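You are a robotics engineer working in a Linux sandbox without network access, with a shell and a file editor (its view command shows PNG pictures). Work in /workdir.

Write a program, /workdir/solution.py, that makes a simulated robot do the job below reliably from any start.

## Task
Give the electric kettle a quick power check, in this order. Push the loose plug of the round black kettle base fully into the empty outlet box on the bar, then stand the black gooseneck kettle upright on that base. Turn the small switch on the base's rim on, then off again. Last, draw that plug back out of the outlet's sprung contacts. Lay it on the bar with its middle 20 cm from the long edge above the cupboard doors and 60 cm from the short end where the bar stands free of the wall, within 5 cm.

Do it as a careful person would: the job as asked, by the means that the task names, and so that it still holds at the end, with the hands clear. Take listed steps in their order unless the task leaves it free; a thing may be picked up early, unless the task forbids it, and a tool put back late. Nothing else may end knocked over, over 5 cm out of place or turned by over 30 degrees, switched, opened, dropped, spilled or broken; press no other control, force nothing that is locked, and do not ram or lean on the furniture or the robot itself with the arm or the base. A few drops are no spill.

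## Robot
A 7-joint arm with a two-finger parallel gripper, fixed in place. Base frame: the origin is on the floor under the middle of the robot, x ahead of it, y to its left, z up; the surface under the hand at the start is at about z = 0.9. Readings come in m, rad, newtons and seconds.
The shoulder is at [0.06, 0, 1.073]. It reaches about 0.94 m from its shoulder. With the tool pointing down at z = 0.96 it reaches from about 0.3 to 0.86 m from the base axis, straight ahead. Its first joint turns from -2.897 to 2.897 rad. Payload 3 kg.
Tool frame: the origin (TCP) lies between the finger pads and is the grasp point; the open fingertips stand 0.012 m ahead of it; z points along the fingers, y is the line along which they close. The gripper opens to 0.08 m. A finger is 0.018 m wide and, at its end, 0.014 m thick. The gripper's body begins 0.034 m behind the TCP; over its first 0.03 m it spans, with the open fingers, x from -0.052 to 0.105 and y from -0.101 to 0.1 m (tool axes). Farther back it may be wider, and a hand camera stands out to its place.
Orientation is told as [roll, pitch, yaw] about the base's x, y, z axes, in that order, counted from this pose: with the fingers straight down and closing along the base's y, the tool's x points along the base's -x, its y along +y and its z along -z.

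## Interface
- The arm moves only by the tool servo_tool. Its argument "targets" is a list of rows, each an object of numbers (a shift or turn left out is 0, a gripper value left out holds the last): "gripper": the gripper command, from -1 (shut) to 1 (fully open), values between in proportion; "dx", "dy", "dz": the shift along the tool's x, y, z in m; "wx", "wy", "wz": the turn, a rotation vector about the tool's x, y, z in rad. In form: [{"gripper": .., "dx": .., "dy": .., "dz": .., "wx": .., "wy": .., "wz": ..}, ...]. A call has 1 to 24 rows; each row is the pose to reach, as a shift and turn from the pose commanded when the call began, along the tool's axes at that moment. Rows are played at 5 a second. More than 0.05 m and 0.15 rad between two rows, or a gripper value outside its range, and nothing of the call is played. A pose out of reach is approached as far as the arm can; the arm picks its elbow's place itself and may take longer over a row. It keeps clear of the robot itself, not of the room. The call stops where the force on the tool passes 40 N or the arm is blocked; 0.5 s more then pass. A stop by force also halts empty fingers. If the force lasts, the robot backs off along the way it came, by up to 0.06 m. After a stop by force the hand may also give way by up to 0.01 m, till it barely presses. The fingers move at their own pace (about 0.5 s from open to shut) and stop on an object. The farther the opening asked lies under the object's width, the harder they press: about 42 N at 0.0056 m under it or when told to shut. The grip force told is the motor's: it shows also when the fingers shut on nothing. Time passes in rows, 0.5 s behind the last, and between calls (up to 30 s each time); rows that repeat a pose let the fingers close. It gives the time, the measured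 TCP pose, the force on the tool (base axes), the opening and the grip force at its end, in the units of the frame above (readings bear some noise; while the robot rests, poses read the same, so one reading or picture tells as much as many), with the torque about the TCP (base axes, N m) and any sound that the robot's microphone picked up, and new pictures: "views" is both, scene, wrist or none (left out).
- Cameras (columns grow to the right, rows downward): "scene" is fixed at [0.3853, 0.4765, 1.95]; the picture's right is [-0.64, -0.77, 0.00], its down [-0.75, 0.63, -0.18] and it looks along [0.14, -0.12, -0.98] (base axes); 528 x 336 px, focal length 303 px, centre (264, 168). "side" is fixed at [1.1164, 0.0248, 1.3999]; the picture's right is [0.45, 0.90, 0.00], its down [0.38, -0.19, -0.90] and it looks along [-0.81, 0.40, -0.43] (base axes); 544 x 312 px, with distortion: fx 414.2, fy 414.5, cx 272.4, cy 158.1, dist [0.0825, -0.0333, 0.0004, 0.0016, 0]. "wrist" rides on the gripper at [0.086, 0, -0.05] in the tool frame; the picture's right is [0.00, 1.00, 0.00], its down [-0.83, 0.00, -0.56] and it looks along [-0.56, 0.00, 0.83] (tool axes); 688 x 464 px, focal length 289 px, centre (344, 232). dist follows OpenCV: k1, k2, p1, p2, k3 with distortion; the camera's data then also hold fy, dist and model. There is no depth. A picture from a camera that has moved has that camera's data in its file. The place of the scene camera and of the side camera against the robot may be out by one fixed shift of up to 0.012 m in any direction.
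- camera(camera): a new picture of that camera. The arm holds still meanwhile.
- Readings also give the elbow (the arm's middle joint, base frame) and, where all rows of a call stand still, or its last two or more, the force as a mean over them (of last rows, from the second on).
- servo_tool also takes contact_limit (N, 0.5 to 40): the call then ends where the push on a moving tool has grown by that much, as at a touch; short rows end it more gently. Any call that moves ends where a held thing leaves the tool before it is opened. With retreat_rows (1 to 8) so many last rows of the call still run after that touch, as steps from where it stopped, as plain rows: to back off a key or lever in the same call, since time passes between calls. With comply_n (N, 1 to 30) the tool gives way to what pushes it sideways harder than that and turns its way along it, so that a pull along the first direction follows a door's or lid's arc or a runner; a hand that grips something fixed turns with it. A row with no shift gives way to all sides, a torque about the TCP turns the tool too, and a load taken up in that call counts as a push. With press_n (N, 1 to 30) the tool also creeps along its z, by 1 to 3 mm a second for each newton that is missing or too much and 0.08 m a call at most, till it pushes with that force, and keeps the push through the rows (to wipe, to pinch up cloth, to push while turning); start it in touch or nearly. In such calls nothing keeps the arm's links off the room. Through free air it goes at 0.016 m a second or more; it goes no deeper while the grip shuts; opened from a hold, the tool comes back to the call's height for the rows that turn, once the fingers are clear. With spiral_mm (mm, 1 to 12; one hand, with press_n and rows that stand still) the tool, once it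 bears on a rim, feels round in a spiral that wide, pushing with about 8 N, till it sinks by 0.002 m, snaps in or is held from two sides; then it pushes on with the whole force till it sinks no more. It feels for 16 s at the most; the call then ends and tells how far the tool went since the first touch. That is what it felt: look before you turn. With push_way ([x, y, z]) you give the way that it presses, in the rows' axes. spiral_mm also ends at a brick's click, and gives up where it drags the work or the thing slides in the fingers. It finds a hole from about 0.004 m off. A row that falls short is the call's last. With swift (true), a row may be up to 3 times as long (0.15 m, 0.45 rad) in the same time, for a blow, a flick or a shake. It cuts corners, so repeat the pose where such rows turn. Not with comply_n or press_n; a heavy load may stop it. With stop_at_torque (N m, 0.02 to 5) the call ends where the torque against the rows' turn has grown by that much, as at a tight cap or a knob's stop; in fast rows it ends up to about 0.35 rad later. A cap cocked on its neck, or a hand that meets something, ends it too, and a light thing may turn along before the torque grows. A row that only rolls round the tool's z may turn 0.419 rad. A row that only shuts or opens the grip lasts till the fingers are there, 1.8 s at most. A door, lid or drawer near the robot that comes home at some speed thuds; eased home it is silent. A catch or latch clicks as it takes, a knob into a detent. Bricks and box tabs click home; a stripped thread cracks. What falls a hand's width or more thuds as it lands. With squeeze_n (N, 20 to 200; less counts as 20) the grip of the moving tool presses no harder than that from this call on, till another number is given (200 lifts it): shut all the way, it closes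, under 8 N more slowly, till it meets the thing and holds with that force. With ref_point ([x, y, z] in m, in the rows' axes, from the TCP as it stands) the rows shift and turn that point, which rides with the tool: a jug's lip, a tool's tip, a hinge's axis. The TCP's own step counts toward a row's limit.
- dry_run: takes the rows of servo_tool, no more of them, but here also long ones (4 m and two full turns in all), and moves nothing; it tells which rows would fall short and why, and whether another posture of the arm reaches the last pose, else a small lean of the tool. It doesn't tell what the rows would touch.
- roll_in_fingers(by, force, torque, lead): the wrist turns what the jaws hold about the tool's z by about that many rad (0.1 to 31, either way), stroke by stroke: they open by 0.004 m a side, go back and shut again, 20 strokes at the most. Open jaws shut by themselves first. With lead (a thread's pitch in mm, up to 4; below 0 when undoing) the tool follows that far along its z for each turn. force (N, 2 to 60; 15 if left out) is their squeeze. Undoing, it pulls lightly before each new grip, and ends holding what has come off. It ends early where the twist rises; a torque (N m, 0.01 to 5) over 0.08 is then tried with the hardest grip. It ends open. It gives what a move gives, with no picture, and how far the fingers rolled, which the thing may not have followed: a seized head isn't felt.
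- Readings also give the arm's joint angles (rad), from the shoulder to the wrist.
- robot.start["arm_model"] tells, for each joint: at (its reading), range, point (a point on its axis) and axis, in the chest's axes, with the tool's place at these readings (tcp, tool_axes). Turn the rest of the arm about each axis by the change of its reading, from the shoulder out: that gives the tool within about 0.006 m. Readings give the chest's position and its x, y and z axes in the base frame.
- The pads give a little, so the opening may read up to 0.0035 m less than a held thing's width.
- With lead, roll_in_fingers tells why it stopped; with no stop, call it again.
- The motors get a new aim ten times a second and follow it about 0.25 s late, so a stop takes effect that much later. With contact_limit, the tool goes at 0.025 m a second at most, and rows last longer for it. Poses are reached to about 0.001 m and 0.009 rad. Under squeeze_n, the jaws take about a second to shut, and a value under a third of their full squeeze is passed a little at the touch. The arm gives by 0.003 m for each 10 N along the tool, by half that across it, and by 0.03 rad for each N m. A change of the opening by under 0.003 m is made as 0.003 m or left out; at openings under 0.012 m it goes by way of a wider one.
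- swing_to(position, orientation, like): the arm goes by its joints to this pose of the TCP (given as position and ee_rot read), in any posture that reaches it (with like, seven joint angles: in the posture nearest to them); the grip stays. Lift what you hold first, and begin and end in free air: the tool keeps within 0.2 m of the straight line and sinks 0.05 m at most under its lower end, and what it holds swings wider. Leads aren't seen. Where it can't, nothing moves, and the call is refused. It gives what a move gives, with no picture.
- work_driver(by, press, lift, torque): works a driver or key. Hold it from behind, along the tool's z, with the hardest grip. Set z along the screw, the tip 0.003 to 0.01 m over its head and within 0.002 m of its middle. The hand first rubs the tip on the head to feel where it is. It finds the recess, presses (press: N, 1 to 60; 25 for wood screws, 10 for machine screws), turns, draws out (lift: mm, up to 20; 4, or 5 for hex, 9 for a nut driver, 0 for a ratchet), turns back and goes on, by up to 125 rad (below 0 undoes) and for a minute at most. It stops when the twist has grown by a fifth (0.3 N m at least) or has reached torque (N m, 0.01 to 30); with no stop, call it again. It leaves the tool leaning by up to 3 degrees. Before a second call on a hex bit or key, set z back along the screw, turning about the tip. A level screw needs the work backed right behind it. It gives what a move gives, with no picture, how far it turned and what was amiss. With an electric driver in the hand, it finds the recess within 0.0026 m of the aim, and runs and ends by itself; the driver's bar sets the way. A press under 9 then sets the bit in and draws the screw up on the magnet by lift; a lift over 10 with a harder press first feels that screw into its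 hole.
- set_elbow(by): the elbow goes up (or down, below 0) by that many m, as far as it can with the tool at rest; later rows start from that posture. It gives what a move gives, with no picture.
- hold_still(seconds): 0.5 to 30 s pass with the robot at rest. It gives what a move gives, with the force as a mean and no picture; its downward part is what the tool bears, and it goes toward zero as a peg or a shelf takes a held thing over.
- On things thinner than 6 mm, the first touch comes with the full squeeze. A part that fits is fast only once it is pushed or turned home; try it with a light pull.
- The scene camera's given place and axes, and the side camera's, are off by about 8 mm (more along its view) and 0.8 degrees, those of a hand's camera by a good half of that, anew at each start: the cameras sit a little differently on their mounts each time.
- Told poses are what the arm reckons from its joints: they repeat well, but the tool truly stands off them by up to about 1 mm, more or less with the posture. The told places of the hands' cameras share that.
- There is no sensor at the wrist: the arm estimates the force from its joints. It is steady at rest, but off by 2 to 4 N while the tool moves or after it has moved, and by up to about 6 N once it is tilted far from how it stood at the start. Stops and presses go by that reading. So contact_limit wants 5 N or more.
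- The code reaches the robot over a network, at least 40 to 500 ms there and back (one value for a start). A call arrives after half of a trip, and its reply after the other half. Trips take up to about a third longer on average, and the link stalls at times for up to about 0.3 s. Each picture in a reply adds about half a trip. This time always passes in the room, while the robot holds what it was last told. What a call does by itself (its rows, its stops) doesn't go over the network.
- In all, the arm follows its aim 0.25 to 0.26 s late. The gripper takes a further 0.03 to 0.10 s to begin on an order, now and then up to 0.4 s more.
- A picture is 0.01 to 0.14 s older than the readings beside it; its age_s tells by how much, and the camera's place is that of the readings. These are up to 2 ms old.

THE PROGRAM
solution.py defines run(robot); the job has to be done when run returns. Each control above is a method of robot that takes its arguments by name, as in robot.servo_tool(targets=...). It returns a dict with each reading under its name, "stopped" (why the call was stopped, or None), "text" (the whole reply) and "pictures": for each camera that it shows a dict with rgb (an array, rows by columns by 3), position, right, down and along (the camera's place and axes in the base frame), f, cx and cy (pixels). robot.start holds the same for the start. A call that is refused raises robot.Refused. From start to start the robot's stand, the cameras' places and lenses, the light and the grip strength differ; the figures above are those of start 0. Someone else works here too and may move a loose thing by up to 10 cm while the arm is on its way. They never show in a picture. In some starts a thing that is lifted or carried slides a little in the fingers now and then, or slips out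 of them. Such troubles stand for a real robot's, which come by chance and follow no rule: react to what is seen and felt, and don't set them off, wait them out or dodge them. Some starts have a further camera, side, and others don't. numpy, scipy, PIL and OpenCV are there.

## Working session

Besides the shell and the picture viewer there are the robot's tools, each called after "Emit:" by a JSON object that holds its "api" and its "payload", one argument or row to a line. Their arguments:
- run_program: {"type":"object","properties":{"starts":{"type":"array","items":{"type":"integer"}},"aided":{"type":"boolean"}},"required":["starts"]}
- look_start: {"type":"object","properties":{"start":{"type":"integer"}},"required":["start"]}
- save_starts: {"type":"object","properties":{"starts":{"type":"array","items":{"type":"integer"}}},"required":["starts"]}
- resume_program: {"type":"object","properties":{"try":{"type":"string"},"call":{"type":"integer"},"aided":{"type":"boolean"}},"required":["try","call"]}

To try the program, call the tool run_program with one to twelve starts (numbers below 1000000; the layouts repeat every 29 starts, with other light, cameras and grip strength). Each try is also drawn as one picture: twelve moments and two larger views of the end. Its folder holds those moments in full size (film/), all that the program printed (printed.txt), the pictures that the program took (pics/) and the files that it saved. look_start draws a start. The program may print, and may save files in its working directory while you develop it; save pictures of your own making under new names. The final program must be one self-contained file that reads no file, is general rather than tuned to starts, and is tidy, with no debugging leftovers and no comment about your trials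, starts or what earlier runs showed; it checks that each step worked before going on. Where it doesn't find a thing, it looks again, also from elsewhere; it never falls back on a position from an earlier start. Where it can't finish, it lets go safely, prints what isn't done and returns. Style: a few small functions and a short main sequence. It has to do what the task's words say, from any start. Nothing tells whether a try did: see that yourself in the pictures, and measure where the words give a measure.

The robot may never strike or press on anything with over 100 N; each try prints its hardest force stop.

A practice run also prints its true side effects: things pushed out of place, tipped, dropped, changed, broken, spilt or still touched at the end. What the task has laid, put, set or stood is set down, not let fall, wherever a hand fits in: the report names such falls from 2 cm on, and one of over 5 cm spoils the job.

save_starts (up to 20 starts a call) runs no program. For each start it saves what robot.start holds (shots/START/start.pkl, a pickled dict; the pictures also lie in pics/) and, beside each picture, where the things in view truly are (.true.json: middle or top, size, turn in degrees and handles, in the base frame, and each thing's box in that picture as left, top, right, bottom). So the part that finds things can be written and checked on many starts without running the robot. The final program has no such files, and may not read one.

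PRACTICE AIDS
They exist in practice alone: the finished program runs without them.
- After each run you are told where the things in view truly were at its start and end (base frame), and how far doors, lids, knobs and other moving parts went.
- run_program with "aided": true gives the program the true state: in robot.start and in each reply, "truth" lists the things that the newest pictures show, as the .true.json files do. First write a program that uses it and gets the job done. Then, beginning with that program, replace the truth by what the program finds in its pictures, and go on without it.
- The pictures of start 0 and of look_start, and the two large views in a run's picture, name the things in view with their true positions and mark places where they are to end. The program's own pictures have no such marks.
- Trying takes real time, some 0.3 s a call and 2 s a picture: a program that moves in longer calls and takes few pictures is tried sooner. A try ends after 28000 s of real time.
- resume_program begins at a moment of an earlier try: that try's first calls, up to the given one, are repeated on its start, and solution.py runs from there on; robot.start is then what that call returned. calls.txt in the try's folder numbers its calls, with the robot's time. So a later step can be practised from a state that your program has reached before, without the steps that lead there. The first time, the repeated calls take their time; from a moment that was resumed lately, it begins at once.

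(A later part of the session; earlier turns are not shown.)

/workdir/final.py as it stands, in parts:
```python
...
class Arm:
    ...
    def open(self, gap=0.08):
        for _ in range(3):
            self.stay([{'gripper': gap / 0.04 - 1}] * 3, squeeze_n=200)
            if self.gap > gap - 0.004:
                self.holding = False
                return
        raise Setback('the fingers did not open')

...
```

```bash
cd /workdir && cat show_dev.py; grep -n "in_hand\|stopped" runs/036_start33/log.txt | cut -c1-260 | head -50; echo; grep -n "stopped" runs/036_start32/log.txt | cut -c1-330
```

```text
import sys,re
run=sys.argv[1]; a=int(sys.argv[2]) if len(sys.argv)>2 else 0; b=int(sys.argv[3]) if len(sys.argv)>3 else 999
n=0
for l in open(f'/workdir/runs/{run}/log.txt'):
    if l[0]!=' ': n=int(l.split()[0])
    if not a<=n<=b: continue
    l=re.sub(r":\d+","",l.rstrip())
    l=re.sub(r"'hardest[^']*',? ?|'stops so far[^']*',? ?","",l)
    l=l.replace("kettle base plug","P").replace("gooseneck kettle","K").replace("kettle's base","B").replace("kettle switch","S").replace(", None","").replace("the force on the tool changed by as much as was asked","TOUCH")
    l=re.sub(r"; the commanded[^']*","",l).replace("[] ","").replace(", ",",").replace("'","").replace('"','')
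    if '-t' not in sys.argv: l=re.sub(r"\{.*","",l)
    print(l)
34:   in_hand plug None
36:   in_hand plug None
39:36 103.0 plug_in:747/lay_plug:605/try_move:445 [0.6, 0.329, 0.9519] [-0.005, -0.557, 1.578] F [-1.0, -0.8, 0.7] 0.0353 ['stopped in row 5: the force on the tool changed by as much as was asked; the commanded pose now lies on the ro'] q [0.1, 0.34, 0.4, 2.05
60:   in_hand plug [0.2 0.  0.8] [ 0.2 -0.3 -0.1] 1.0
63:   in_hand plug [0.6 0.2 0.1] [ 0.3 -0.7 -0.2] 1.0
90:   in_hand kettle [-0.2 -2.5 -1.8] [0.3 2.  0.2] 0.71
97:   in_hand kettle None
98:91 222.1 let_go:510/try_move:445 [0.4181, 0.6334, 1.0381] [-0.014, 1.433, -1.581] F [-0.8, 3.0, -1.1] 0.0104 ['stopped in row 3: the force on the tool changed by as much as was asked; the commanded pose now lies on the ro'] q [0.69, 0.4, 0.3, 1.91, 2.19, 0.
120:   in_hand kettle [ 0.1 -1.1 -1.2] [0.7 2.1 0.2] 0.7
123:   in_hand kettle [-1.3 -0.3 -2.3] [1.2 1.9 0.1] 0.69
126:   in_hand kettle [-0.5 -0.2 -3. ] [1.2 1.1 0.1] 0.61
129:   in_hand kettle [ 0.6 -2.8 -1.3] [-0.   2.5  0.3] 0.64
132:   in_hand kettle [ 0.  -1.2 -1.7] [0.7 2.5 0.2] 0.65
135:   in_hand kettle [-1.6  0.8 -3.5] [2.  1.2 0.1] 0.63
138:   in_hand kettle [ 0.1 -1.5 -2. ] [0.7 2.  0.2] 0.69
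141:   in_hand kettle [ 0.6 -1.  -2.1] [0.9 1.7 0.1] 0.7
144:   in_hand kettle [ 1.  -2.4 -2.4] [0.1 1.5 0.3] 0.68
147:   in_hand kettle [ 1.6 -2.4 -2.3] [0.1 1.5 0.3] 0.71
150:   in_hand kettle [ 1.7 -2.5 -2.7] [-0.2  1.4  0.4] 0.71
152:134 317.4 stand_kettle:768/set_kettle:669/try_move:445 [0.4254, 0.3834, 1.0161] [-0.042, 1.437, -1.747] F [-1.5, -1.9, -8.5] 0.0 ['stopped in row 8: the force on the tool changed by as much as was asked; the commanded pose now lies on the ro'] q [0.63, -0.
195:177 406.4 put_plug_away:785/lay_plug:605/try_move:445 [0.4838, 0.2939, 0.9463] [-0.002, -0.562, 1.571] F [0.1, -2.0, 1.6] 0.036 ['stopped in row 7: the force on the tool changed by as much as was asked; the commanded pose now lies on the ro'] q [0.7, 0.04,

72:66 158.7 stand_kettle:764/carry_kettle:661/hold:915 [0.469, 0.5418, 1.0379] [0.0, 1.391, -1.635] F [-1.4, -1.1, -12.8] 0.0095 ['stops so far: 1, the hardest at 40 N', 'stopped in row 1: the force on the tool passed its limit at 40 N (the readings are from after the stop); the c'] q [0.68, 0.27, 0.13, 2.08, 2.12, 0.83, 0.64] 
78:71 167.7 let_go:510/try_move:445 [0.4698, 0.5268, 1.0158] [-0.033, 1.436, -1.674] F [-3.5, 0.1, -4.9] 0.0 ['stops so far: 1, the hardest at 40 N', 'stopped in row 8: the force on the tool changed by as much as was asked; the commanded pose now lies on the ro'] q [0.65, 0.29, 0.13, 2.13, 2.17, 0.92, 0.56] 
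122:106 243.0 stand_kettle:768/set_kettle:669/try_move:445 [0.4634, 0.3353, 1.0159] [-0.051, 1.431, -1.873] F [-1.8, 1.2, -9.5] 0.0 ['stops so far: 1, the hardest at 40 N', 'stopped in row 9: the force on the tool changed by as much as was asked; the commanded pose now lies on the ro'] q [0.35, -0.05, 0.12, 2.59, 2.13, 1.08, 0.5
165:149 326.5 put_plug_away:785/lay_plug:605/try_move:445 [0.5283, 0.2434, 0.9476] [0.002, -0.565, 1.566] F [-0.7, -1.0, 2.1] 0.036 ['stops so far: 1, the hardest at 40 N', 'stopped in row 7: the force on the tool changed by as much as was asked; the commanded pose now lies on the ro'] q [0.45, 0.08, -0.07, 2.37, 0.92, 0.68, -1.
```

```bash
cd /workdir && sed -n 22,48p runs/036_start33/log.txt | cut -c1-420
```

```text
21 57.8 plug_in:743/take_plug:576/locate:522 [0.5345, 0.2456, 1.1598] [-0.002, -0.012, 0.899] F [-1.1, -0.5, -1.8] 0.0799 [] q [0.81, -0.1, -0.32, 1.95, -0.03, 1.27, -0.4] {'kettle base plug': ([0.6, 0.33, 0.921], 180.0, 1, None), 'gooseneck kettle': ([0.42, 0.757, 0.975], 90.0, 0, None), "kettle's base": ([0.435, 0.475, 0.918], 90.0, None, None), 'kettle switch': ([0.327, 0.475, 0.925], None, None, -0.0)}
22 60.8 plug_in:743/take_plug:583/open:476 [0.5344, 0.2445, 1.1597] [-0.002, -0.012, 0.899] F [-1.0, -0.1, -1.8] 0.0641 [] q [0.81, -0.1, -0.32, 1.96, -0.03, 1.27, -0.4] 
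23 62.9 plug_in:743/take_plug:584/swing:458 [0.6007, 0.2787, 1.17] [0.0, -0.171, 1.579] F [-1.4, -0.2, -1.0] 0.0641 [] q [0.09, 0.1, 0.36, 1.71, 0.12, 1.26, -1.17] 
24 70.3 plug_in:743/take_plug:585/grasp:531 [0.6001, 0.2887, 1.0061] [-0.009, -0.534, 1.581] F [-0.2, -0.6, 0.2] 0.0641 [] q [0.02, 0.2, 0.4, 2.08, 0.62, 0.75, -1.61] 
25 71.1 plug_in:743/take_plug:585/grasp:532 [0.6001, 0.2886, 1.0061] [-0.009, -0.534, 1.581] F [-0.2, -0.6, 0.3] 0.0641 [] q [0.02, 0.2, 0.39, 2.08, 0.62, 0.75, -1.61] {'kettle base plug': ([0.6, 0.33, 0.921], 180.0, 1, None), 'gooseneck kettle': ([0.42, 0.757, 0.975], 90.0, 0, None), "kettle's base": ([0.435, 0.475, 0.918], 90.0, None, None), 'kettle switch': ([0.327, 0.475, 0.925], None, None, -0.0)}
26 75.5 plug_in:743/take_plug:585/grasp:535 [0.6013, 0.3295, 0.9366] [0.0, -0.515, 1.567] F [-0.3, 0.1, -1.3] 0.0641 [] q [0.1, 0.38, 0.4, 2.05, 0.59, 0.59, -1.57] 
27 76.3 plug_in:743/take_plug:585/grasp:536 [0.6013, 0.3294, 0.9367] [0.0, -0.515, 1.569] F [-0.3, 0.1, -1.3] 0.0641 [] q [0.1, 0.38, 0.4, 2.05, 0.59, 0.59, -1.57] {'kettle base plug': ([0.6, 0.33, 0.921], 180.0, 1, None), 'gooseneck kettle': ([0.42, 0.757, 0.975], 90.0, 0, None), "kettle's base": ([0.435, 0.475, 0.918], 90.0, None, None), 'kettle switch': ([0.327, 0.475, 0.925], None, None, -0.0)}
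28 78.0 plug_in:743/take_plug:585/grasp:537 [0.6014, 0.3293, 0.9357] [0.003, -0.515, 1.566] F [-1.5, 0.4, -1.6] 0.036 [] q [0.1, 0.38, 0.4, 2.04, 0.58, 0.59, -1.57] 
29 79.5 plug_in:743/take_plug:587/move:451 [0.6016, 0.3298, 0.9609] [0.003, -0.515, 1.566] F [-1.1, 0.2, -3.0] 0.0353 [] q [0.09, 0.33, 0.4, 2.04, 0.57, 0.64, -1.54] 
30 83.1 plug_in:745/carry_plug:596/move:451 [0.5755, 0.3581, 0.9766] [0.0, -0.005, 2.358] F [0.5, -2.4, -1.6] 0.0353 [] q [0.3, 0.35, 0.33, 1.87, -0.13, 0.94, -1.66] 
31 87.8 plug_in:745/carry_plug:596/move:451 [0.647, 0.3893, 0.9612] [0.0, 1.046, 3.136] F [-1.3, -0.2, 0.5] 0.0353 [] q [0.66, 0.44, -0.03, 1.91, -1.82, 0.55, -0.92] 
32 88.6 plug_in:746/insert:611/view:486 [0.6472, 0.3891, 0.9614] [0.0, 1.044, 3.135] F [-1.3, -0.2, 0.4] 0.0353 [] q [0.66, 0.44, -0.03, 1.91, -1.82, 0.55, -0.92] {'kettle base plug': ([0.678, 0.389, 0.961], -92.0, 88, None), 'gooseneck kettle': ([0.42, 0.757, 0.975], 90.0, 0, None), "kettle's base": ([0.435, 0.475, 0.918], 90.0, None, None), 'kettle switch': ([0.327, 0.475, 0.925], None, None, -0.0)}
   in_hand plug None
33 91.3 plug_in:746/insert:611/view:486 [0.6471, 0.3891, 0.9613] [0.0, 1.044, 3.137] F [-1.1, -0.2, 0.6] 0.0353 [] q [0.66, 0.44, -0.03, 1.91, -1.82, 0.55, -0.92] {'kettle base plug': ([0.678, 0.389, 0.961], -92.0, 88, None), 'gooseneck kettle': ([0.42, 0.757, 0.975], 90.0, 0, None), "kettle's base": ([0.435, 0.475, 0.918], 90.0, None, None), 'kettle switch': ([0.327, 0.475, 0.925], None, None, -0.0)}
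   in_hand plug None
34 97.8 plug_in:747/lay_plug:604/carry_plug:596 [0.5762, 0.3582, 0.9748] [-0.005, 0.002, 2.355] F [0.8, 0.0, -1.7] 0.0353 [] q [0.34, 0.35, 0.29, 1.87, -0.12, 0.93, -1.67] 
35 101.4 plug_in:747/lay_plug:604/carry_plug:596 [0.6004, 0.3291, 0.9583] [-0.004, -0.553, 1.58] F [-1.7, -0.1, -1.2] 0.0353 [] q [0.1, 0.33, 0.4, 2.05, 0.65, 0.63, -1.62] 
36 103.0 plug_in:747/lay_plug:605/try_move:445 [0.6, 0.329, 0.9519] [-0.005, -0.557, 1.578] F [-1.0, -0.8, 0.7] 0.0353 ['stopped in row 5: the force on the tool changed by as much as was asked; the commanded pose now lies on the ro'] q [0.1, 0.34, 0.4, 2.05, 0.66, 0.62, -1.63] 
37 104.5 plug_in:747/lay_plug:606/open:476 [0.6001, 0.329, 0.9519] [0.005, -0.557, 1.573] F [-0.3, -0.4, -0.4] 0.0601 [] q [0.1, 0.34, 0.4, 2.05, 0.65, 0.63, -1.63] 
38 105.7 let_go:513/withdraw:500/move:451 [0.6003, 0.2979, 1.0023] [0.005, -0.557, 1.573] F [-0.4, -1.1, -1.8] 0.0601 [] q [0.04, 0.22, 0.38, 2.06, 0.65, 0.75, -1.62] 
39 107.5 let_go:513/withdraw:503/move:451 [0.5997, 0.2975, 1.2003] [0.003, -0.396, 1.574] F [-0.7, -0.2, -1.0] 0.0601 [] q [0.06, 0.07, 0.35, 1.72, 0.36, 1.22, -1.26] 
40 109.0 let_go:513/withdraw:504/open:476 [0.5998, 0.2975, 1.2005] [0.003, -0.398, 1.574] F [-0.9, -0.3, -1.2] 0.0799 [] q [0.06, 0.07, 0.35, 1.72, 0.36, 1.22, -1.26] 
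41 111.6 let_go:513/withdraw:505/swing:458 [0.5374, 0.2667, 1.2001] [0.003, -0.003, 0.464] F [-1.1, 0.5, -0.3] 0.0799 [] q [0.47, -0.05, 0.04, 1.8, 0.0, 1.39, 0.04] 
42 113.0 plug_in:743/take_plug:576/locate:522 [0.4929, 0.3186, 1.1598] [-0.007, -0.011, 0.098] F [-1.1, -1.2, -0.8] 0.0799 [] q [0.52, -0.08, 0.12, 1.93, -0.0, 1.28, 0.54] 
43 113.9 plug_in:743/take_plug:576/locate:522 [0.4931, 0.3184, 1.1599] [-0.007, -0.009, 0.098] F [-1.2, -1.2, -0.8] 0.0799 [] q [0.52, -0.08, 0.12, 1.93, -0.0, 1.28, 0.54] {'kettle base plug': ([0.604, 0.326, 0.92], -160.0, 19, None), 'gooseneck kettle': ([0.42, 0.757, 0.975], 90.0, 0, None), "kettle's base": ([0.435, 0.475, 0.918], 90.0, None, None), 'kettle switch': ([0.327, 0.475, 0.925], None, None, -0.0)}
44 116.2 plug_in:743/take_plug:576/locate:522 [0.5327, 0.2446, 1.1601] [0.007, -0.009, 0.9] F [-1.9, 0.9, -1.1] 0.0799 [] q [0.46, -0.1, 0.01, 1.95, 0.01, 1.28, -0.43] 
45 117.1 plug_in:743/take_plug:576/locate:522 [0.5326, 0.2448, 1.1601] [0.005, -0.009, 0.901] F [-1.8, 0.8, -1.2] 0.0799 [] q [0.47, -0.1, 0.01, 1.95, 0.01, 1.28, -0.43] {'kettle base plug': ([0.604, 0.326, 0.92], -160.0, 19, None), 'gooseneck kettle': ([0.42, 0.757, 0.975], 90.0, 0, None), "kettle's base": ([0.435, 0.475, 0.918], 90.0, None, None), 'kettle switch': ([0.327, 0.475, 0.925], None, None, -0.0)}
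```

```bash
cd /workdir && cp final.py solution.py && cp final.py good3_dev.py && python3 - <<'EOF'
import ast,re
src=open('solution.py').read()
t=ast.parse(src)
names=set()
for n in ast.walk(t):
    if isinstance(n,(ast.FunctionDef,ast.ClassDef)): names.add(n.name)
for n in t.body:
    if isinstance(n,ast.Assign):
        for x in ast.walk(n):
            if isinstance(x,ast.Name) and isinstance(x.ctx,ast.Store): names.add(x.id)
    if isinstance(n,(ast.Import,ast.ImportFrom)):
        for a in n.names: names.add(a.asname or a.name)
print('unused:',[n for n in names if len(re.findall(r'\b'+n+r'\b',src))<2])
print('long lines:',[i+1 for i,l in enumerate(src.splitlines()) if len(l)>120])
print('open/truth:',re.findall(r'truth|pickle|[^.]open\(',src))
print(sorted(((n.end_lineno-n.lineno+1,n.name) for n in ast.walk(t) if isinstance(n,ast.FunctionDef)),reverse=True)[:6])
EOF
python3 -m pyflakes solution.py 2>&1 | head
```

```text
unused: ['__add__', '__matmul__', '__call__', 'run']
long lines: []
open/truth: [' open(']
[(19, 'insert'), (19, 'find_outlet'), (18, 'outline'), (17, 'survey'), (15, 'stand_kettle'), (15, 'pull_plug')]
python3.13: No module named pyflakes
```

Emit:
{"api": "run_program", "payload": {
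  "starts": [125,126,127,128,129,130,131,132,133,134,135,136],
  "aided": false
}}

```text
start 125: the program ran to its end; ended at 301 s after 140 calls; force stops 0; side effects: none; picture: runs/037_start125/film.png
truly, at the start (base frame, m): kettle base plug middle [0.65, 0.281, 0.921], turned 180.0 degrees; socket middle [0.776, 0.34, 0.962], turned -90.0 degrees; gooseneck kettle middle [0.47, 0.707, 0.975], turned 90.0 degrees; kettle's base top [0.485, 0.425, 0.918], turned 90.0 degrees; kettle switch middle [0.377, 0.425, 0.925], turned to -0.0 degrees (shut 0.0, open 14.0); hopper lid middle [0.535, -0.16, 1.256], turned 90.0 degrees; grinder switch middle [0.438, -0.16, 1.102], turned to 0.0 degrees (shut 0.0, open 60.0); burr grinder middle [0.513, -0.16, 1.074], turned 90.0 degrees; dosing cup middle [0.4, -0.03, 0.925], turned 90.0 degrees; steel grounds cup middle [0.47, -0.16, 0.957], turned 90.0 degrees; burr grinder plug middle [0.762, 0.02, 0.962], turned -90.0 degrees; burr grinder cord middle [0.683, -0.038, 0.906]
truly, at the end (base frame, m): kettle base plug middle [0.542, 0.256, 0.919], turned 162.0 degrees; socket middle [0.776, 0.34, 0.962], turned -90.0 degrees; gooseneck kettle middle [0.488, 0.43, 0.993], turned 76.0 degrees; kettle's base top [0.487, 0.424, 0.918], turned 89.0 degrees; kettle switch middle [0.379, 0.426, 0.925], turned to -0.0 degrees (shut 0.0, open 14.0); kettle lid middle [0.486, 0.424, 1.077], turned 76.0 degrees; kettle base cord middle [0.597, 0.344, 0.916]; kettle base middle [0.47, 0.425, 0.912], turned 89.0 degrees; hopper lid middle [0.535, -0.16, 1.256], turned 90.0 degrees; dosing cup middle [0.4, -0.03, 0.925], turned 90.0 degrees; grinder switch middle [0.438, -0.16, 1.102], turned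 to 0.0 degrees (shut 0.0, open 60.0); burr grinder middle [0.513, -0.16, 1.074], turned 90.0 degrees; burr grinder plug middle [0.762, 0.02, 0.962], turned -90.0 degrees; burr grinder cord middle [0.683, -0.038, 0.906]; steel grounds cup middle [0.47, -0.16, 0.957], turned 90.0 degrees
truly, parts that move: kettle switch turns from 0 (shut) to 14 (open) degrees: -0 at the start, -0 to 14 on the way, -0 at the end; grinder switch turns from 0 (shut) to 60 (open) degrees: 0 at the start, 0 to 0 on the way, 0 at the end; dial turns from 0 (shut) to 355 (open) degrees: 0 at the start, 0 to 0 on the way, 0 at the end; cup cupboard door turns from 0 (shut) to 108 (open) degrees: 0 at the start, 0 to 0 on the way, 0 at the end
The power check is done.

start 126: the program ran to its end; ended at 338 s after 140 calls; force stops 0; side effects: none; picture: runs/037_start126/film.png
truly, at the start (base frame, m): kettle base plug middle [0.6, 0.33, 0.921], turned 180.0 degrees; socket middle [0.726, 0.39, 0.962], turned -90.0 degrees; gooseneck kettle middle [0.42, 0.757, 0.975], turned 90.0 degrees; kettle's base top [0.435, 0.475, 0.918], turned 90.0 degrees; kettle switch middle [0.327, 0.475, 0.925], turned to -0.0 degrees (shut 0.0, open 14.0); burr grinder middle [0.463, -0.11, 1.074], turned 90.0 degrees; dosing cup middle [0.35, 0.02, 0.925], turned 90.0 degrees; steel grounds cup middle [0.42, -0.11, 0.957], turned 90.0 degrees; burr grinder plug middle [0.712, 0.07, 0.962], turned -90.0 degrees; burr grinder cord middle [0.633, 0.012, 0.906]
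truly, at the end (base frame, m): kettle base plug middle [0.49, 0.305, 0.919], turned 162.0 degrees; socket middle [0.726, 0.39, 0.962], turned -90.0 degrees; gooseneck kettle middle [0.44, 0.48, 0.993], turned 81.0 degrees; kettle's base top [0.438, 0.474, 0.918], turned 89.0 degrees; kettle switch middle [0.33, 0.476, 0.925], turned to -0.0 degrees (shut 0.0, open 14.0); kettle lid middle [0.439, 0.473, 1.077], turned 81.0 degrees; kettle base cord middle [0.546, 0.392, 0.917]; kettle base middle [0.421, 0.474, 0.912], turned 89.0 degrees; dosing cup middle [0.35, 0.02, 0.925], turned 90.0 degrees; burr grinder middle [0.463, -0.11, 1.074], turned 90.0 degrees; burr grinder plug middle [0.712, 0.07, 0.962], turned -90.0 degrees; burr grinder cord middle [0.633, 0.012, 0.906]; steel grounds cup middle [0.42, -0.11, 0.957], turned 90.0 degrees
truly, parts that move: kettle switch turns from 0 (shut) to 14 (open) degrees: -0 at the start, -0 to 14 on the way, -0 at the end; grinder switch turns from 0 (shut) to 60 (open) degrees: 0 at the start, 0 to 0 on the way, 0 at the end; dial turns from 0 (shut) to 355 (open) degrees: 0 at the start, 0 to 0 on the way, 0 at the end; cup cupboard door turns from 0 (shut) to 108 (open) degrees: 0 at the start, 0 to 0 on the way, 0 at the end
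The power check is done.

start 127: the program ran to its end; ended at 361 s after 140 calls; force stops 0; side effects: none; picture: runs/037_start127/film.png
truly, at the start (base frame, m): kettle base plug middle [0.6, 0.28, 0.921], turned 180.0 degrees; socket middle [0.726, 0.34, 0.962], turned -90.0 degrees; gooseneck kettle middle [0.42, 0.707, 0.975], turned 90.0 degrees; kettle's base top [0.435, 0.425, 0.918], turned 90.0 degrees; kettle switch middle [0.327, 0.425, 0.925], turned to -0.0 degrees (shut 0.0, open 14.0)
truly, at the end (base frame, m): kettle base plug middle [0.492, 0.253, 0.919], turned 163.0 degrees; socket middle [0.726, 0.34, 0.962], turned -90.0 degrees; gooseneck kettle middle [0.44, 0.43, 0.993], turned 80.0 degrees; kettle's base top [0.438, 0.424, 0.918], turned 89.0 degrees; kettle switch middle [0.33, 0.426, 0.925], turned to -0.0 degrees (shut 0.0, open 14.0); kettle lid middle [0.439, 0.424, 1.077], turned 80.0 degrees; kettle base cord middle [0.546, 0.342, 0.916]; kettle base middle [0.42, 0.424, 0.912], turned 89.0 degrees; hopper lid middle [0.485, -0.16, 1.256], turned 90.0 degrees; dosing cup middle [0.35, -0.03, 0.925], turned 90.0 degrees; grinder switch middle [0.388, -0.16, 1.102], turned to 0.0 degrees (shut 0.0, open 60.0); burr grinder middle [0.463, -0.16, 1.074], turned 90.0 degrees; burr grinder plug middle [0.712, 0.02, 0.962], turned -90.0 degrees; burr grinder cord middle [0.633, -0.038, 0.906]; steel grounds cup middle [0.42, -0.16, 0.957], turned 90.0 degrees
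truly, parts that move: kettle switch turns from 0 (shut) to 14 (open) degrees: -0 at the start, -0 to 14 on the way, -0 at the end; grinder switch turns from 0 (shut) to 60 (open) degrees: 0 at the start, 0 to 0 on the way, 0 at the end; dial turns from 0 (shut) to 355 (open) degrees: 0 at the start, 0 to 0 on the way, 0 at the end; cup cupboard door turns from 0 (shut) to 108 (open) degrees: 0 at the start, 0 to 0 on the way, 0 at the end
The power check is done.

start 128: the program ran to its end; ended at 325 s after 140 calls; force stops 0; side effects: none; picture: runs/037_start128/film.png
truly, at the start (base frame, m): kettle base plug middle [0.65, 0.28, 0.921], turned 180.0 degrees; socket middle [0.776, 0.34, 0.962], turned -90.0 degrees; gooseneck kettle middle [0.47, 0.707, 0.975], turned 90.0 degrees; kettle's base top [0.485, 0.425, 0.918], turned 90.0 degrees; kettle switch middle [0.377, 0.425, 0.925], turned to -0.0 degrees (shut 0.0, open 14.0); kettle base middle [0.467, 0.425, 0.912], turned 90.0 degrees
truly, at the end (base frame, m): kettle base plug middle [0.541, 0.254, 0.919], turned 163.0 degrees; socket middle [0.776, 0.34, 0.962], turned -90.0 degrees; gooseneck kettle middle [0.49, 0.43, 0.993], turned 75.0 degrees; kettle's base top [0.488, 0.424, 0.918], turned 89.0 degrees; kettle switch middle [0.38, 0.426, 0.925], turned to -0.0 degrees (shut 0.0, open 14.0); kettle lid middle [0.488, 0.423, 1.077], turned 75.0 degrees; kettle base cord middle [0.596, 0.343, 0.916]; kettle base middle [0.47, 0.424, 0.912], turned 89.0 degrees; hopper lid middle [0.535, -0.16, 1.256], turned 90.0 degrees; dosing cup middle [0.4, -0.03, 0.925], turned 90.0 degrees; grinder switch middle [0.438, -0.16, 1.102], turned to 0.0 degrees (shut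 0.0, open 60.0); burr grinder middle [0.513, -0.16, 1.074], turned 90.0 degrees; burr grinder plug middle [0.762, 0.02, 0.962], turned -90.0 degrees; burr grinder cord middle [0.683, -0.038, 0.906]; steel grounds cup middle [0.47, -0.16, 0.957], turned 90.0 degrees
truly, parts that move: kettle switch turns from 0 (shut) to 14 (open) degrees: -0 at the start, -0 to 14 on the way, -0 at the end; grinder switch turns from 0 (shut) to 60 (open) degrees: 0 at the start, 0 to 0 on the way, 0 at the end; dial turns from 0 (shut) to 355 (open) degrees: 0 at the start, 0 to 0 on the way, 0 at the end; cup cupboard door turns from 0 (shut) to 108 (open) degrees: 0 at the start, 0 to 0 on the way, 0 at the end
The power check is done.

start 129: the program ran to its end; ended at 315 s after 140 calls; force stops 0; side effects: none; picture: runs/037_start129/film.png
truly, at the start (base frame, m): kettle base plug middle [0.6, 0.33, 0.921], turned 180.0 degrees; socket middle [0.726, 0.39, 0.962], turned -90.0 degrees; gooseneck kettle middle [0.42, 0.757, 0.975], turned 90.0 degrees; kettle's base top [0.435, 0.475, 0.918], turned 90.0 degrees; kettle switch middle [0.327, 0.475, 0.925], turned to -0.0 degrees (shut 0.0, open 14.0); hopper lid middle [0.485, -0.11, 1.256], turned 90.0 degrees; grinder switch middle [0.388, -0.11, 1.102], turned to 0.0 degrees (shut 0.0, open 60.0); burr grinder middle [0.463, -0.11, 1.074], turned 90.0 degrees; dosing cup middle [0.35, 0.02, 0.925], turned 90.0 degrees; steel grounds cup middle [0.42, -0.11, 0.957], turned 90.0 degrees
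truly, at the end (base frame, m): kettle base plug middle [0.493, 0.305, 0.919], turned 163.0 degrees; socket middle [0.726, 0.39, 0.962], turned -90.0 degrees; gooseneck kettle middle [0.439, 0.48, 0.993], turned 82.0 degrees; kettle's base top [0.438, 0.474, 0.918], turned 89.0 degrees; kettle switch middle [0.33, 0.475, 0.925], turned to -0.0 degrees (shut 0.0, open 14.0); kettle lid middle [0.438, 0.474, 1.077], turned 82.0 degrees; kettle base cord middle [0.547, 0.393, 0.916]; kettle base middle [0.42, 0.474, 0.912], turned 89.0 degrees; hopper lid middle [0.485, -0.11, 1.256], turned 90.0 degrees; grinder switch middle [0.388, -0.11, 1.102], turned to 0.0 degrees (shut 0.0, open 60.0); burr grinder plug middle [0.712, 0.07, 0.962], turned -90.0 degrees; burr grinder middle [0.463, -0.11, 1.074], turned 90.0 degrees; burr grinder cord middle [0.633, 0.012, 0.906]; steel grounds cup middle [0.42, -0.11, 0.957], turned 90.0 degrees
truly, parts that move: kettle switch turns from 0 (shut) to 14 (open) degrees: -0 at the start, -0 to 14 on the way, -0 at the end; grinder switch turns from 0 (shut) to 60 (open) degrees: 0 at the start, 0 to 0 on the way, 0 at the end; dial turns from 0 (shut) to 355 (open) degrees: 0 at the start, 0 to 0 on the way, 0 at the end; cup cupboard door turns from 0 (shut) to 108 (open) degrees: 0 at the start, 0 to 0 on the way, 0 at the end
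The power check is done.

start 130: the program ran to its end; ended at 365 s after 140 calls; force stops 0; side effects: none; picture: runs/037_start130/film.png
truly, at the start (base frame, m): kettle base plug middle [0.6, 0.281, 0.921], turned 180.0 degrees; socket middle [0.726, 0.34, 0.962], turned -90.0 degrees; gooseneck kettle middle [0.42, 0.707, 0.975], turned 90.0 degrees; kettle's base top [0.435, 0.425, 0.918], turned 90.0 degrees; kettle switch middle [0.327, 0.425, 0.925], turned to -0.0 degrees (shut 0.0, open 14.0); kettle lid middle [0.42, 0.7, 1.059], turned 90.0 degrees; kettle base middle [0.417, 0.425, 0.912], turned 90.0 degrees
truly, at the end (base frame, m): kettle base plug middle [0.492, 0.255, 0.919], turned 163.0 degrees; socket middle [0.726, 0.34, 0.962], turned -90.0 degrees; gooseneck kettle middle [0.439, 0.431, 0.993], turned 78.0 degrees; kettle's base top [0.438, 0.424, 0.918], turned 89.0 degrees; kettle switch middle [0.33, 0.426, 0.925], turned to -0.0 degrees (shut 0.0, open 14.0); kettle lid middle [0.438, 0.424, 1.077], turned 78.0 degrees; kettle base cord middle [0.547, 0.343, 0.917]; kettle base middle [0.42, 0.424, 0.912], turned 89.0 degrees; hopper lid middle [0.485, -0.16, 1.256], turned 90.0 degrees; dosing cup middle [0.35, -0.03, 0.925], turned 90.0 degrees; grinder switch middle [0.388, -0.16, 1.102], turned to 0.0 degrees (shut 0.0, open 60.0); burr grinder middle [0.463, -0.16, 1.074], turned 90.0 degrees; burr grinder plug middle [0.712, 0.02, 0.962], turned -90.0 degrees; burr grinder cord middle [0.633, -0.038, 0.906]; steel grounds cup middle [0.42, -0.16, 0.957], turned 90.0 degrees
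truly, parts that move: kettle switch turns from 0 (shut) to 14 (open) degrees: -0 at the start, -0 to 14 on the way, -0 at the end; grinder switch turns from 0 (shut) to 60 (open) degrees: 0 at the start, 0 to 0 on the way, 0 at the end; dial turns from 0 (shut) to 355 (open) degrees: 0 at the start, 0 to 0 on the way, 0 at the end; cup cupboard door turns from 0 (shut) to 108 (open) degrees: 0 at the start, 0 to 0 on the way, 0 at the end
The power check is done.

start 131: the program ran to its end; ended at 304 s after 140 calls; force stops 0; side effects: none; picture: runs/037_start131/film.png
truly, at the start (base frame, m): kettle base plug middle [0.65, 0.28, 0.921], turned 180.0 degrees; socket middle [0.776, 0.34, 0.962], turned -90.0 degrees; gooseneck kettle middle [0.47, 0.707, 0.975], turned 90.0 degrees; kettle's base top [0.485, 0.425, 0.918], turned 90.0 degrees; kettle switch middle [0.377, 0.425, 0.925], turned to -0.0 degrees (shut 0.0, open 14.0); kettle base middle [0.467, 0.425, 0.912], turned 90.0 degrees; dosing cup middle [0.4, -0.03, 0.925], turned 90.0 degrees; kettle base cord middle [0.635, 0.384, 0.928]
truly, at the end (base frame, m): kettle base plug middle [0.543, 0.252, 0.919], turned 163.0 degrees; socket middle [0.776, 0.34, 0.962], turned -90.0 degrees; gooseneck kettle middle [0.49, 0.429, 0.993], turned 76.0 degrees; kettle's base top [0.488, 0.424, 0.918], turned 89.0 degrees; kettle switch middle [0.38, 0.426, 0.925], turned to -0.0 degrees (shut 0.0, open 14.0); kettle lid middle [0.488, 0.423, 1.077], turned 76.0 degrees; kettle base cord middle [0.597, 0.342, 0.916]; kettle base middle [0.47, 0.424, 0.912], turned 89.0 degrees; hopper lid middle [0.535, -0.16, 1.256], turned 90.0 degrees; dosing cup middle [0.4, -0.03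, 0.925], turned 90.0 degrees; grinder switch middle [0.438, -0.16, 1.102], turned to 0.0 degrees (shut 0.0, open 60.0); burr grinder middle [0.513, -0.16, 1.074], turned 90.0 degrees; burr grinder plug middle [0.762, 0.02, 0.962], turned -90.0 degrees; burr grinder cord middle [0.683, -0.038, 0.906]; steel grounds cup middle [0.47, -0.16, 0.957], turned 90.0 degrees
truly, parts that move: kettle switch turns from 0 (shut) to 14 (open) degrees: -0 at the start, -0 to 14 on the way, -0 at the end; grinder switch turns from 0 (shut) to 60 (open) degrees: 0 at the start, 0 to 0 on the way, 0 at the end; dial turns from 0 (shut) to 355 (open) degrees: 0 at the start, 0 to 0 on the way, 0 at the end; cup cupboard door turns from 0 (shut) to 108 (open) degrees: 0 at the start, 0 to 0 on the way, 0 at the end
The power check is done.

start 132: the program ran to its end; ended at 337 s after 141 calls; force stops 1, the hardest at 40 N; side effects: none; picture: runs/037_start132/film.png
truly, at the start (base frame, m): kettle base plug middle [0.6, 0.33, 0.921], turned 180.0 degrees; socket middle [0.726, 0.39, 0.962], turned -90.0 degrees; gooseneck kettle middle [0.42, 0.757, 0.975], turned 90.0 degrees; kettle's base top [0.435, 0.475, 0.918], turned 90.0 degrees; kettle switch middle [0.327, 0.475, 0.925], turned to -0.0 degrees (shut 0.0, open 14.0); kettle base middle [0.417, 0.475, 0.912], turned 90.0 degrees
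truly, at the end (base frame, m): kettle base plug middle [0.49, 0.305, 0.919], turned 161.0 degrees; socket middle [0.726, 0.39, 0.962], turned -90.0 degrees; gooseneck kettle middle [0.44, 0.48, 0.993], turned 82.0 degrees; kettle's base top [0.438, 0.474, 0.918], turned 89.0 degrees; kettle switch middle [0.33, 0.476, 0.925], turned to -0.0 degrees (shut 0.0, open 14.0); kettle lid middle [0.439, 0.473, 1.077], turned 82.0 degrees; kettle base cord middle [0.546, 0.393, 0.917]; kettle base middle [0.421, 0.474, 0.912], turned 89.0 degrees; hopper lid middle [0.485, -0.11, 1.256], turned 90.0 degrees; dosing cup middle [0.35, 0.02, 0.925], turned 90.0 degrees; burr grinder plug middle [0.712, 0.07, 0.962], turned -90.0 degrees; burr grinder middle [0.463, -0.11, 1.074], turned 90.0 degrees; burr grinder cord middle [0.633, 0.012, 0.906]; steel grounds cup middle [0.42, -0.11, 0.957], turned 90.0 degrees
truly, parts that move: kettle switch turns from 0 (shut) to 14 (open) degrees: -0 at the start, -0 to 14 on the way, -0 at the end; grinder switch turns from 0 (shut) to 60 (open) degrees: 0 at the start, 0 to 0 on the way, 0 at the end; dial turns from 0 (shut) to 355 (open) degrees: 0 at the start, 0 to 0 on the way, 0 at the end; cup cupboard door turns from 0 (shut) to 108 (open) degrees: 0 at the start, 0 to 0 on the way, 0 at the end
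The power check is done.

start 133: the program ran to its end; ended at 366 s after 164 calls; force stops 0; side effects: none; picture: runs/037_start133/film.png
truly, at the start (base frame, m): kettle base plug middle [0.6, 0.28, 0.921], turned 180.0 degrees; socket middle [0.726, 0.34, 0.962], turned -90.0 degrees; gooseneck kettle middle [0.42, 0.707, 0.975], turned 90.0 degrees; kettle's base top [0.435, 0.425, 0.918], turned 90.0 degrees; kettle switch middle [0.327, 0.425, 0.925], turned to -0.0 degrees (shut 0.0, open 14.0)
truly, at the end (base frame, m): kettle base plug middle [0.493, 0.254, 0.919], turned 165.0 degrees; socket middle [0.726, 0.34, 0.962], turned -90.0 degrees; gooseneck kettle middle [0.44, 0.429, 0.993], turned 80.0 degrees; kettle's base top [0.439, 0.424, 0.918], turned 89.0 degrees; kettle switch middle [0.331, 0.425, 0.925], turned to -0.0 degrees (shut 0.0, open 14.0); kettle lid middle [0.439, 0.422, 1.077], turned 80.0 degrees; kettle base cord middle [0.547, 0.342, 0.916]; kettle base middle [0.421, 0.424, 0.912], turned 89.0 degrees; dosing cup middle [0.35, -0.03, 0.925], turned 90.0 degrees; burr grinder middle [0.463, -0.16, 1.074], turned 90.0 degrees; burr grinder plug middle [0.712, 0.02, 0.962], turned -90.0 degrees; burr grinder cord middle [0.633, -0.038, 0.906]
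truly, parts that move: kettle switch turns from 0 (shut) to 14 (open) degrees: -0 at the start, -0 to 14 on the way, -0 at the end; grinder switch turns from 0 (shut) to 60 (open) degrees: 0 at the start, 0 to 0 on the way, 0 at the end; dial turns from 0 (shut) to 355 (open) degrees: 0 at the start, 0 to 0 on the way, 0 at the end; cup cupboard door turns from 0 (shut) to 108 (open) degrees: 0 at the start, 0 to 0 on the way, 0 at the end
Setback: the plug slid in the fingers or did not go in
The power check is done.

start 134: the program ran to its end; ended at 338 s after 147 calls; force stops 0; side effects: none; picture: runs/037_start134/film.png
truly, at the start (base frame, m): kettle base plug middle [0.6, 0.33, 0.921], turned 180.0 degrees; socket middle [0.726, 0.39, 0.962], turned -90.0 degrees; gooseneck kettle middle [0.42, 0.757, 0.975], turned 90.0 degrees; kettle's base top [0.435, 0.475, 0.918], turned 90.0 degrees; kettle switch middle [0.327, 0.475, 0.925], turned to -0.0 degrees (shut 0.0, open 14.0); kettle base middle [0.417, 0.475, 0.912], turned 90.0 degrees; dosing cup middle [0.35, 0.02, 0.925], turned 90.0 degrees; grinder switch middle [0.388, -0.11, 1.102], turned to 0.0 degrees (shut 0.0, open 60.0)
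truly, at the end (base frame, m): kettle base plug middle [0.496, 0.304, 0.919], turned 164.0 degrees; socket middle [0.726, 0.39, 0.962], turned -90.0 degrees; gooseneck kettle middle [0.441, 0.48, 0.993], turned 82.0 degrees; kettle's base top [0.439, 0.474, 0.918], turned 89.0 degrees; kettle switch middle [0.331, 0.476, 0.925], turned to -0.0 degrees (shut 0.0, open 14.0); kettle lid middle [0.44, 0.474, 1.077], turned 82.0 degrees; kettle base cord middle [0.549, 0.392, 0.916]; kettle base middle [0.421, 0.474, 0.912], turned 89.0 degrees; hopper lid middle [0.485, -0.11, 1.256], turned 90.0 degrees; dosing cup middle [0.35, 0.02, 0.925], turned 90.0 degrees; grinder switch middle [0.388, -0.11, 1.102], turned to 0.0 degrees (shut 0.0, open 60.0); burr grinder plug middle [0.712, 0.07, 0.962], turned -90.0 degrees; burr grinder middle [0.463, -0.11, 1.074], turned 90.0 degrees; burr grinder cord middle [0.633, 0.012, 0.906]; steel grounds cup middle [0.42, -0.11, 0.957], turned 90.0 degrees
truly, parts that move: kettle switch turns from 0 (shut) to 14 (open) degrees: -0 at the start, -0 to 14 on the way, -0 at the end; grinder switch turns from 0 (shut) to 60 (open) degrees: 0 at the start, 0 to 0 on the way, 0 at the end; dial turns from 0 (shut) to 355 (open) degrees: 0 at the start, 0 to 0 on the way, 0 at the end; cup cupboard door turns from 0 (shut) to 108 (open) degrees: 0 at the start, 0 to 0 on the way, 0 at the end
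The power check is done.

start 135: the program ran to its end; ended at 297 s after 140 calls; force stops 0; side effects: none; picture: runs/037_start135/film.png
truly, at the start (base frame, m): kettle base plug middle [0.6, 0.281, 0.921], turned 180.0 degrees; socket middle [0.726, 0.34, 0.962], turned -90.0 degrees; gooseneck kettle middle [0.42, 0.707, 0.975], turned 90.0 degrees; kettle's base top [0.435, 0.425, 0.918], turned 90.0 degrees; kettle switch middle [0.327, 0.425, 0.925], turned to -0.0 degrees (shut 0.0, open 14.0); hopper lid middle [0.485, -0.16, 1.256], turned 90.0 degrees; grinder switch middle [0.388, -0.16, 1.102], turned to 0.0 degrees (shut 0.0, open 60.0); burr grinder middle [0.463, -0.16, 1.074], turned 90.0 degrees; dosing cup middle [0.35, -0.03, 0.925], turned 90.0 degrees; steel grounds cup middle [0.42, -0.16, 0.957], turned 90.0 degrees; burr grinder plug middle [0.712, 0.02, 0.962], turned -90.0 degrees; burr grinder cord middle [0.633, -0.038, 0.906]
truly, at the end (base frame, m): kettle base plug middle [0.493, 0.257, 0.919], turned 163.0 degrees; socket middle [0.726, 0.34, 0.962], turned -90.0 degrees; gooseneck kettle middle [0.44, 0.43, 0.993], turned 80.0 degrees; kettle's base top [0.438, 0.424, 0.918], turned 89.0 degrees; kettle switch middle [0.33, 0.426, 0.925], turned to -0.0 degrees (shut 0.0, open 14.0); kettle lid middle [0.439, 0.423, 1.077], turned 80.0 degrees; kettle base cord middle [0.548, 0.344, 0.917]; kettle base middle [0.421, 0.424, 0.912], turned 89.0 degrees; hopper lid middle [0.485, -0.16, 1.256], turned 90.0 degrees; dosing cup middle [0.35, -0.03, 0.925], turned 90.0 degrees; grinder switch middle [0.388, -0.16, 1.102], turned to 0.0 degrees (shut 0.0, open 60.0); burr grinder middle [0.463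, -0.16, 1.074], turned 90.0 degrees; burr grinder plug middle [0.712, 0.02, 0.962], turned -90.0 degrees; burr grinder cord middle [0.633, -0.038, 0.906]
truly, parts that move: kettle switch turns from 0 (shut) to 14 (open) degrees: -0 at the start, -0 to 14 on the way, -0 at the end; grinder switch turns from 0 (shut) to 60 (open) degrees: 0 at the start, 0 to 0 on the way, 0 at the end; dial turns from 0 (shut) to 355 (open) degrees: 0 at the start, 0 to 0 on the way, 0 at the end; cup cupboard door turns from 0 (shut) to 108 (open) degrees: 0 at the start, 0 to 0 on the way, 0 at the end
The power check is done.

start 136: the program ran to its end; ended at 331 s after 140 calls; force stops 0; side effects: none; picture: runs/037_start136/film.png
truly, at the start (base frame, m): kettle base plug middle [0.6, 0.33, 0.921], turned 180.0 degrees; socket middle [0.726, 0.39, 0.962], turned -90.0 degrees; gooseneck kettle middle [0.42, 0.757, 0.975], turned 90.0 degrees; kettle's base top [0.435, 0.475, 0.918], turned 90.0 degrees; kettle switch middle [0.327, 0.475, 0.925], turned to -0.0 degrees (shut 0.0, open 14.0); hopper lid middle [0.485, -0.11, 1.256], turned 90.0 degrees; grinder switch middle [0.388, -0.11, 1.102], turned to 0.0 degrees (shut 0.0, open 60.0); kettle base middle [0.417, 0.475, 0.912], turned 90.0 degrees; dosing cup middle [0.35, 0.02, 0.925], turned 90.0 degrees
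truly, at the end (base frame, m): kettle base plug middle [0.492, 0.303, 0.919], turned 163.0 degrees; socket middle [0.726, 0.39, 0.962], turned -90.0 degrees; gooseneck kettle middle [0.439, 0.48, 0.993], turned 82.0 degrees; kettle's base top [0.438, 0.474, 0.918], turned 89.0 degrees; kettle switch middle [0.33, 0.476, 0.925], turned to -0.0 degrees (shut 0.0, open 14.0); kettle lid middle [0.438, 0.473, 1.077], turned 82.0 degrees; kettle base cord middle [0.547, 0.391, 0.916]; hopper lid middle [0.485, -0.11, 1.256], turned 90.0 degrees; kettle base middle [0.421, 0.474, 0.912], turned 89.0 degrees; dosing cup middle [0.35, 0.02, 0.925], turned 90.0 degrees; grinder switch middle [0.388, -0.11, 1.102], turned to 0.0 degrees (shut 0.0, open 60.0); burr grinder middle [0.463, -0.11, 1.074], turned 90.0 degrees; burr grinder plug middle [0.712, 0.07, 0.962], turned -90.0 degrees; burr grinder cord middle [0.633, 0.012, 0.906]; steel grounds cup middle [0.42, -0.11, 0.957], turned 90.0 degrees
truly, parts that move: kettle switch turns from 0 (shut) to 14 (open) degrees: -0 at the start, -0 to 14 on the way, -0 at the end; grinder switch turns from 0 (shut) to 60 (open) degrees: 0 at the start, 0 to 0 on the way, 0 at the end; dial turns from 0 (shut) to 355 (open) degrees: 0 at the start, 0 to 0 on the way, 0 at the end; cup cupboard door turns from 0 (shut) to 108 (open) degrees: 0 at the start, 0 to 0 on the way, 0 at the end
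The power check is done.
```

```bash
cd /workdir && ls runs/037_start132; head -5 runs/037_start132/calls.txt | cut -c1-300; echo; for s in 132 133 134 136; do awk '{$1="";$2="";print}' runs/037_start$s/calls.txt | cut -c1-60 > /tmp/c$s.txt; done; grep -n -i "stop" runs/037_start132/calls.txt | cut -c1-300; echo; grep -n -i "stop" runs/037_start133/calls.txt | cut -c1-300; echo; grep -n -i "stop" runs/037_start134/calls.txt | cut -c1-300
```

```text
calls.txt
film
film.png
pics
printed.txt
solution.py
1 1.3 s servo_tool
2 3.9 s servo_tool
3 4.8 s servo_tool
4 7.2 s servo_tool
5 8.2 s servo_tool
```

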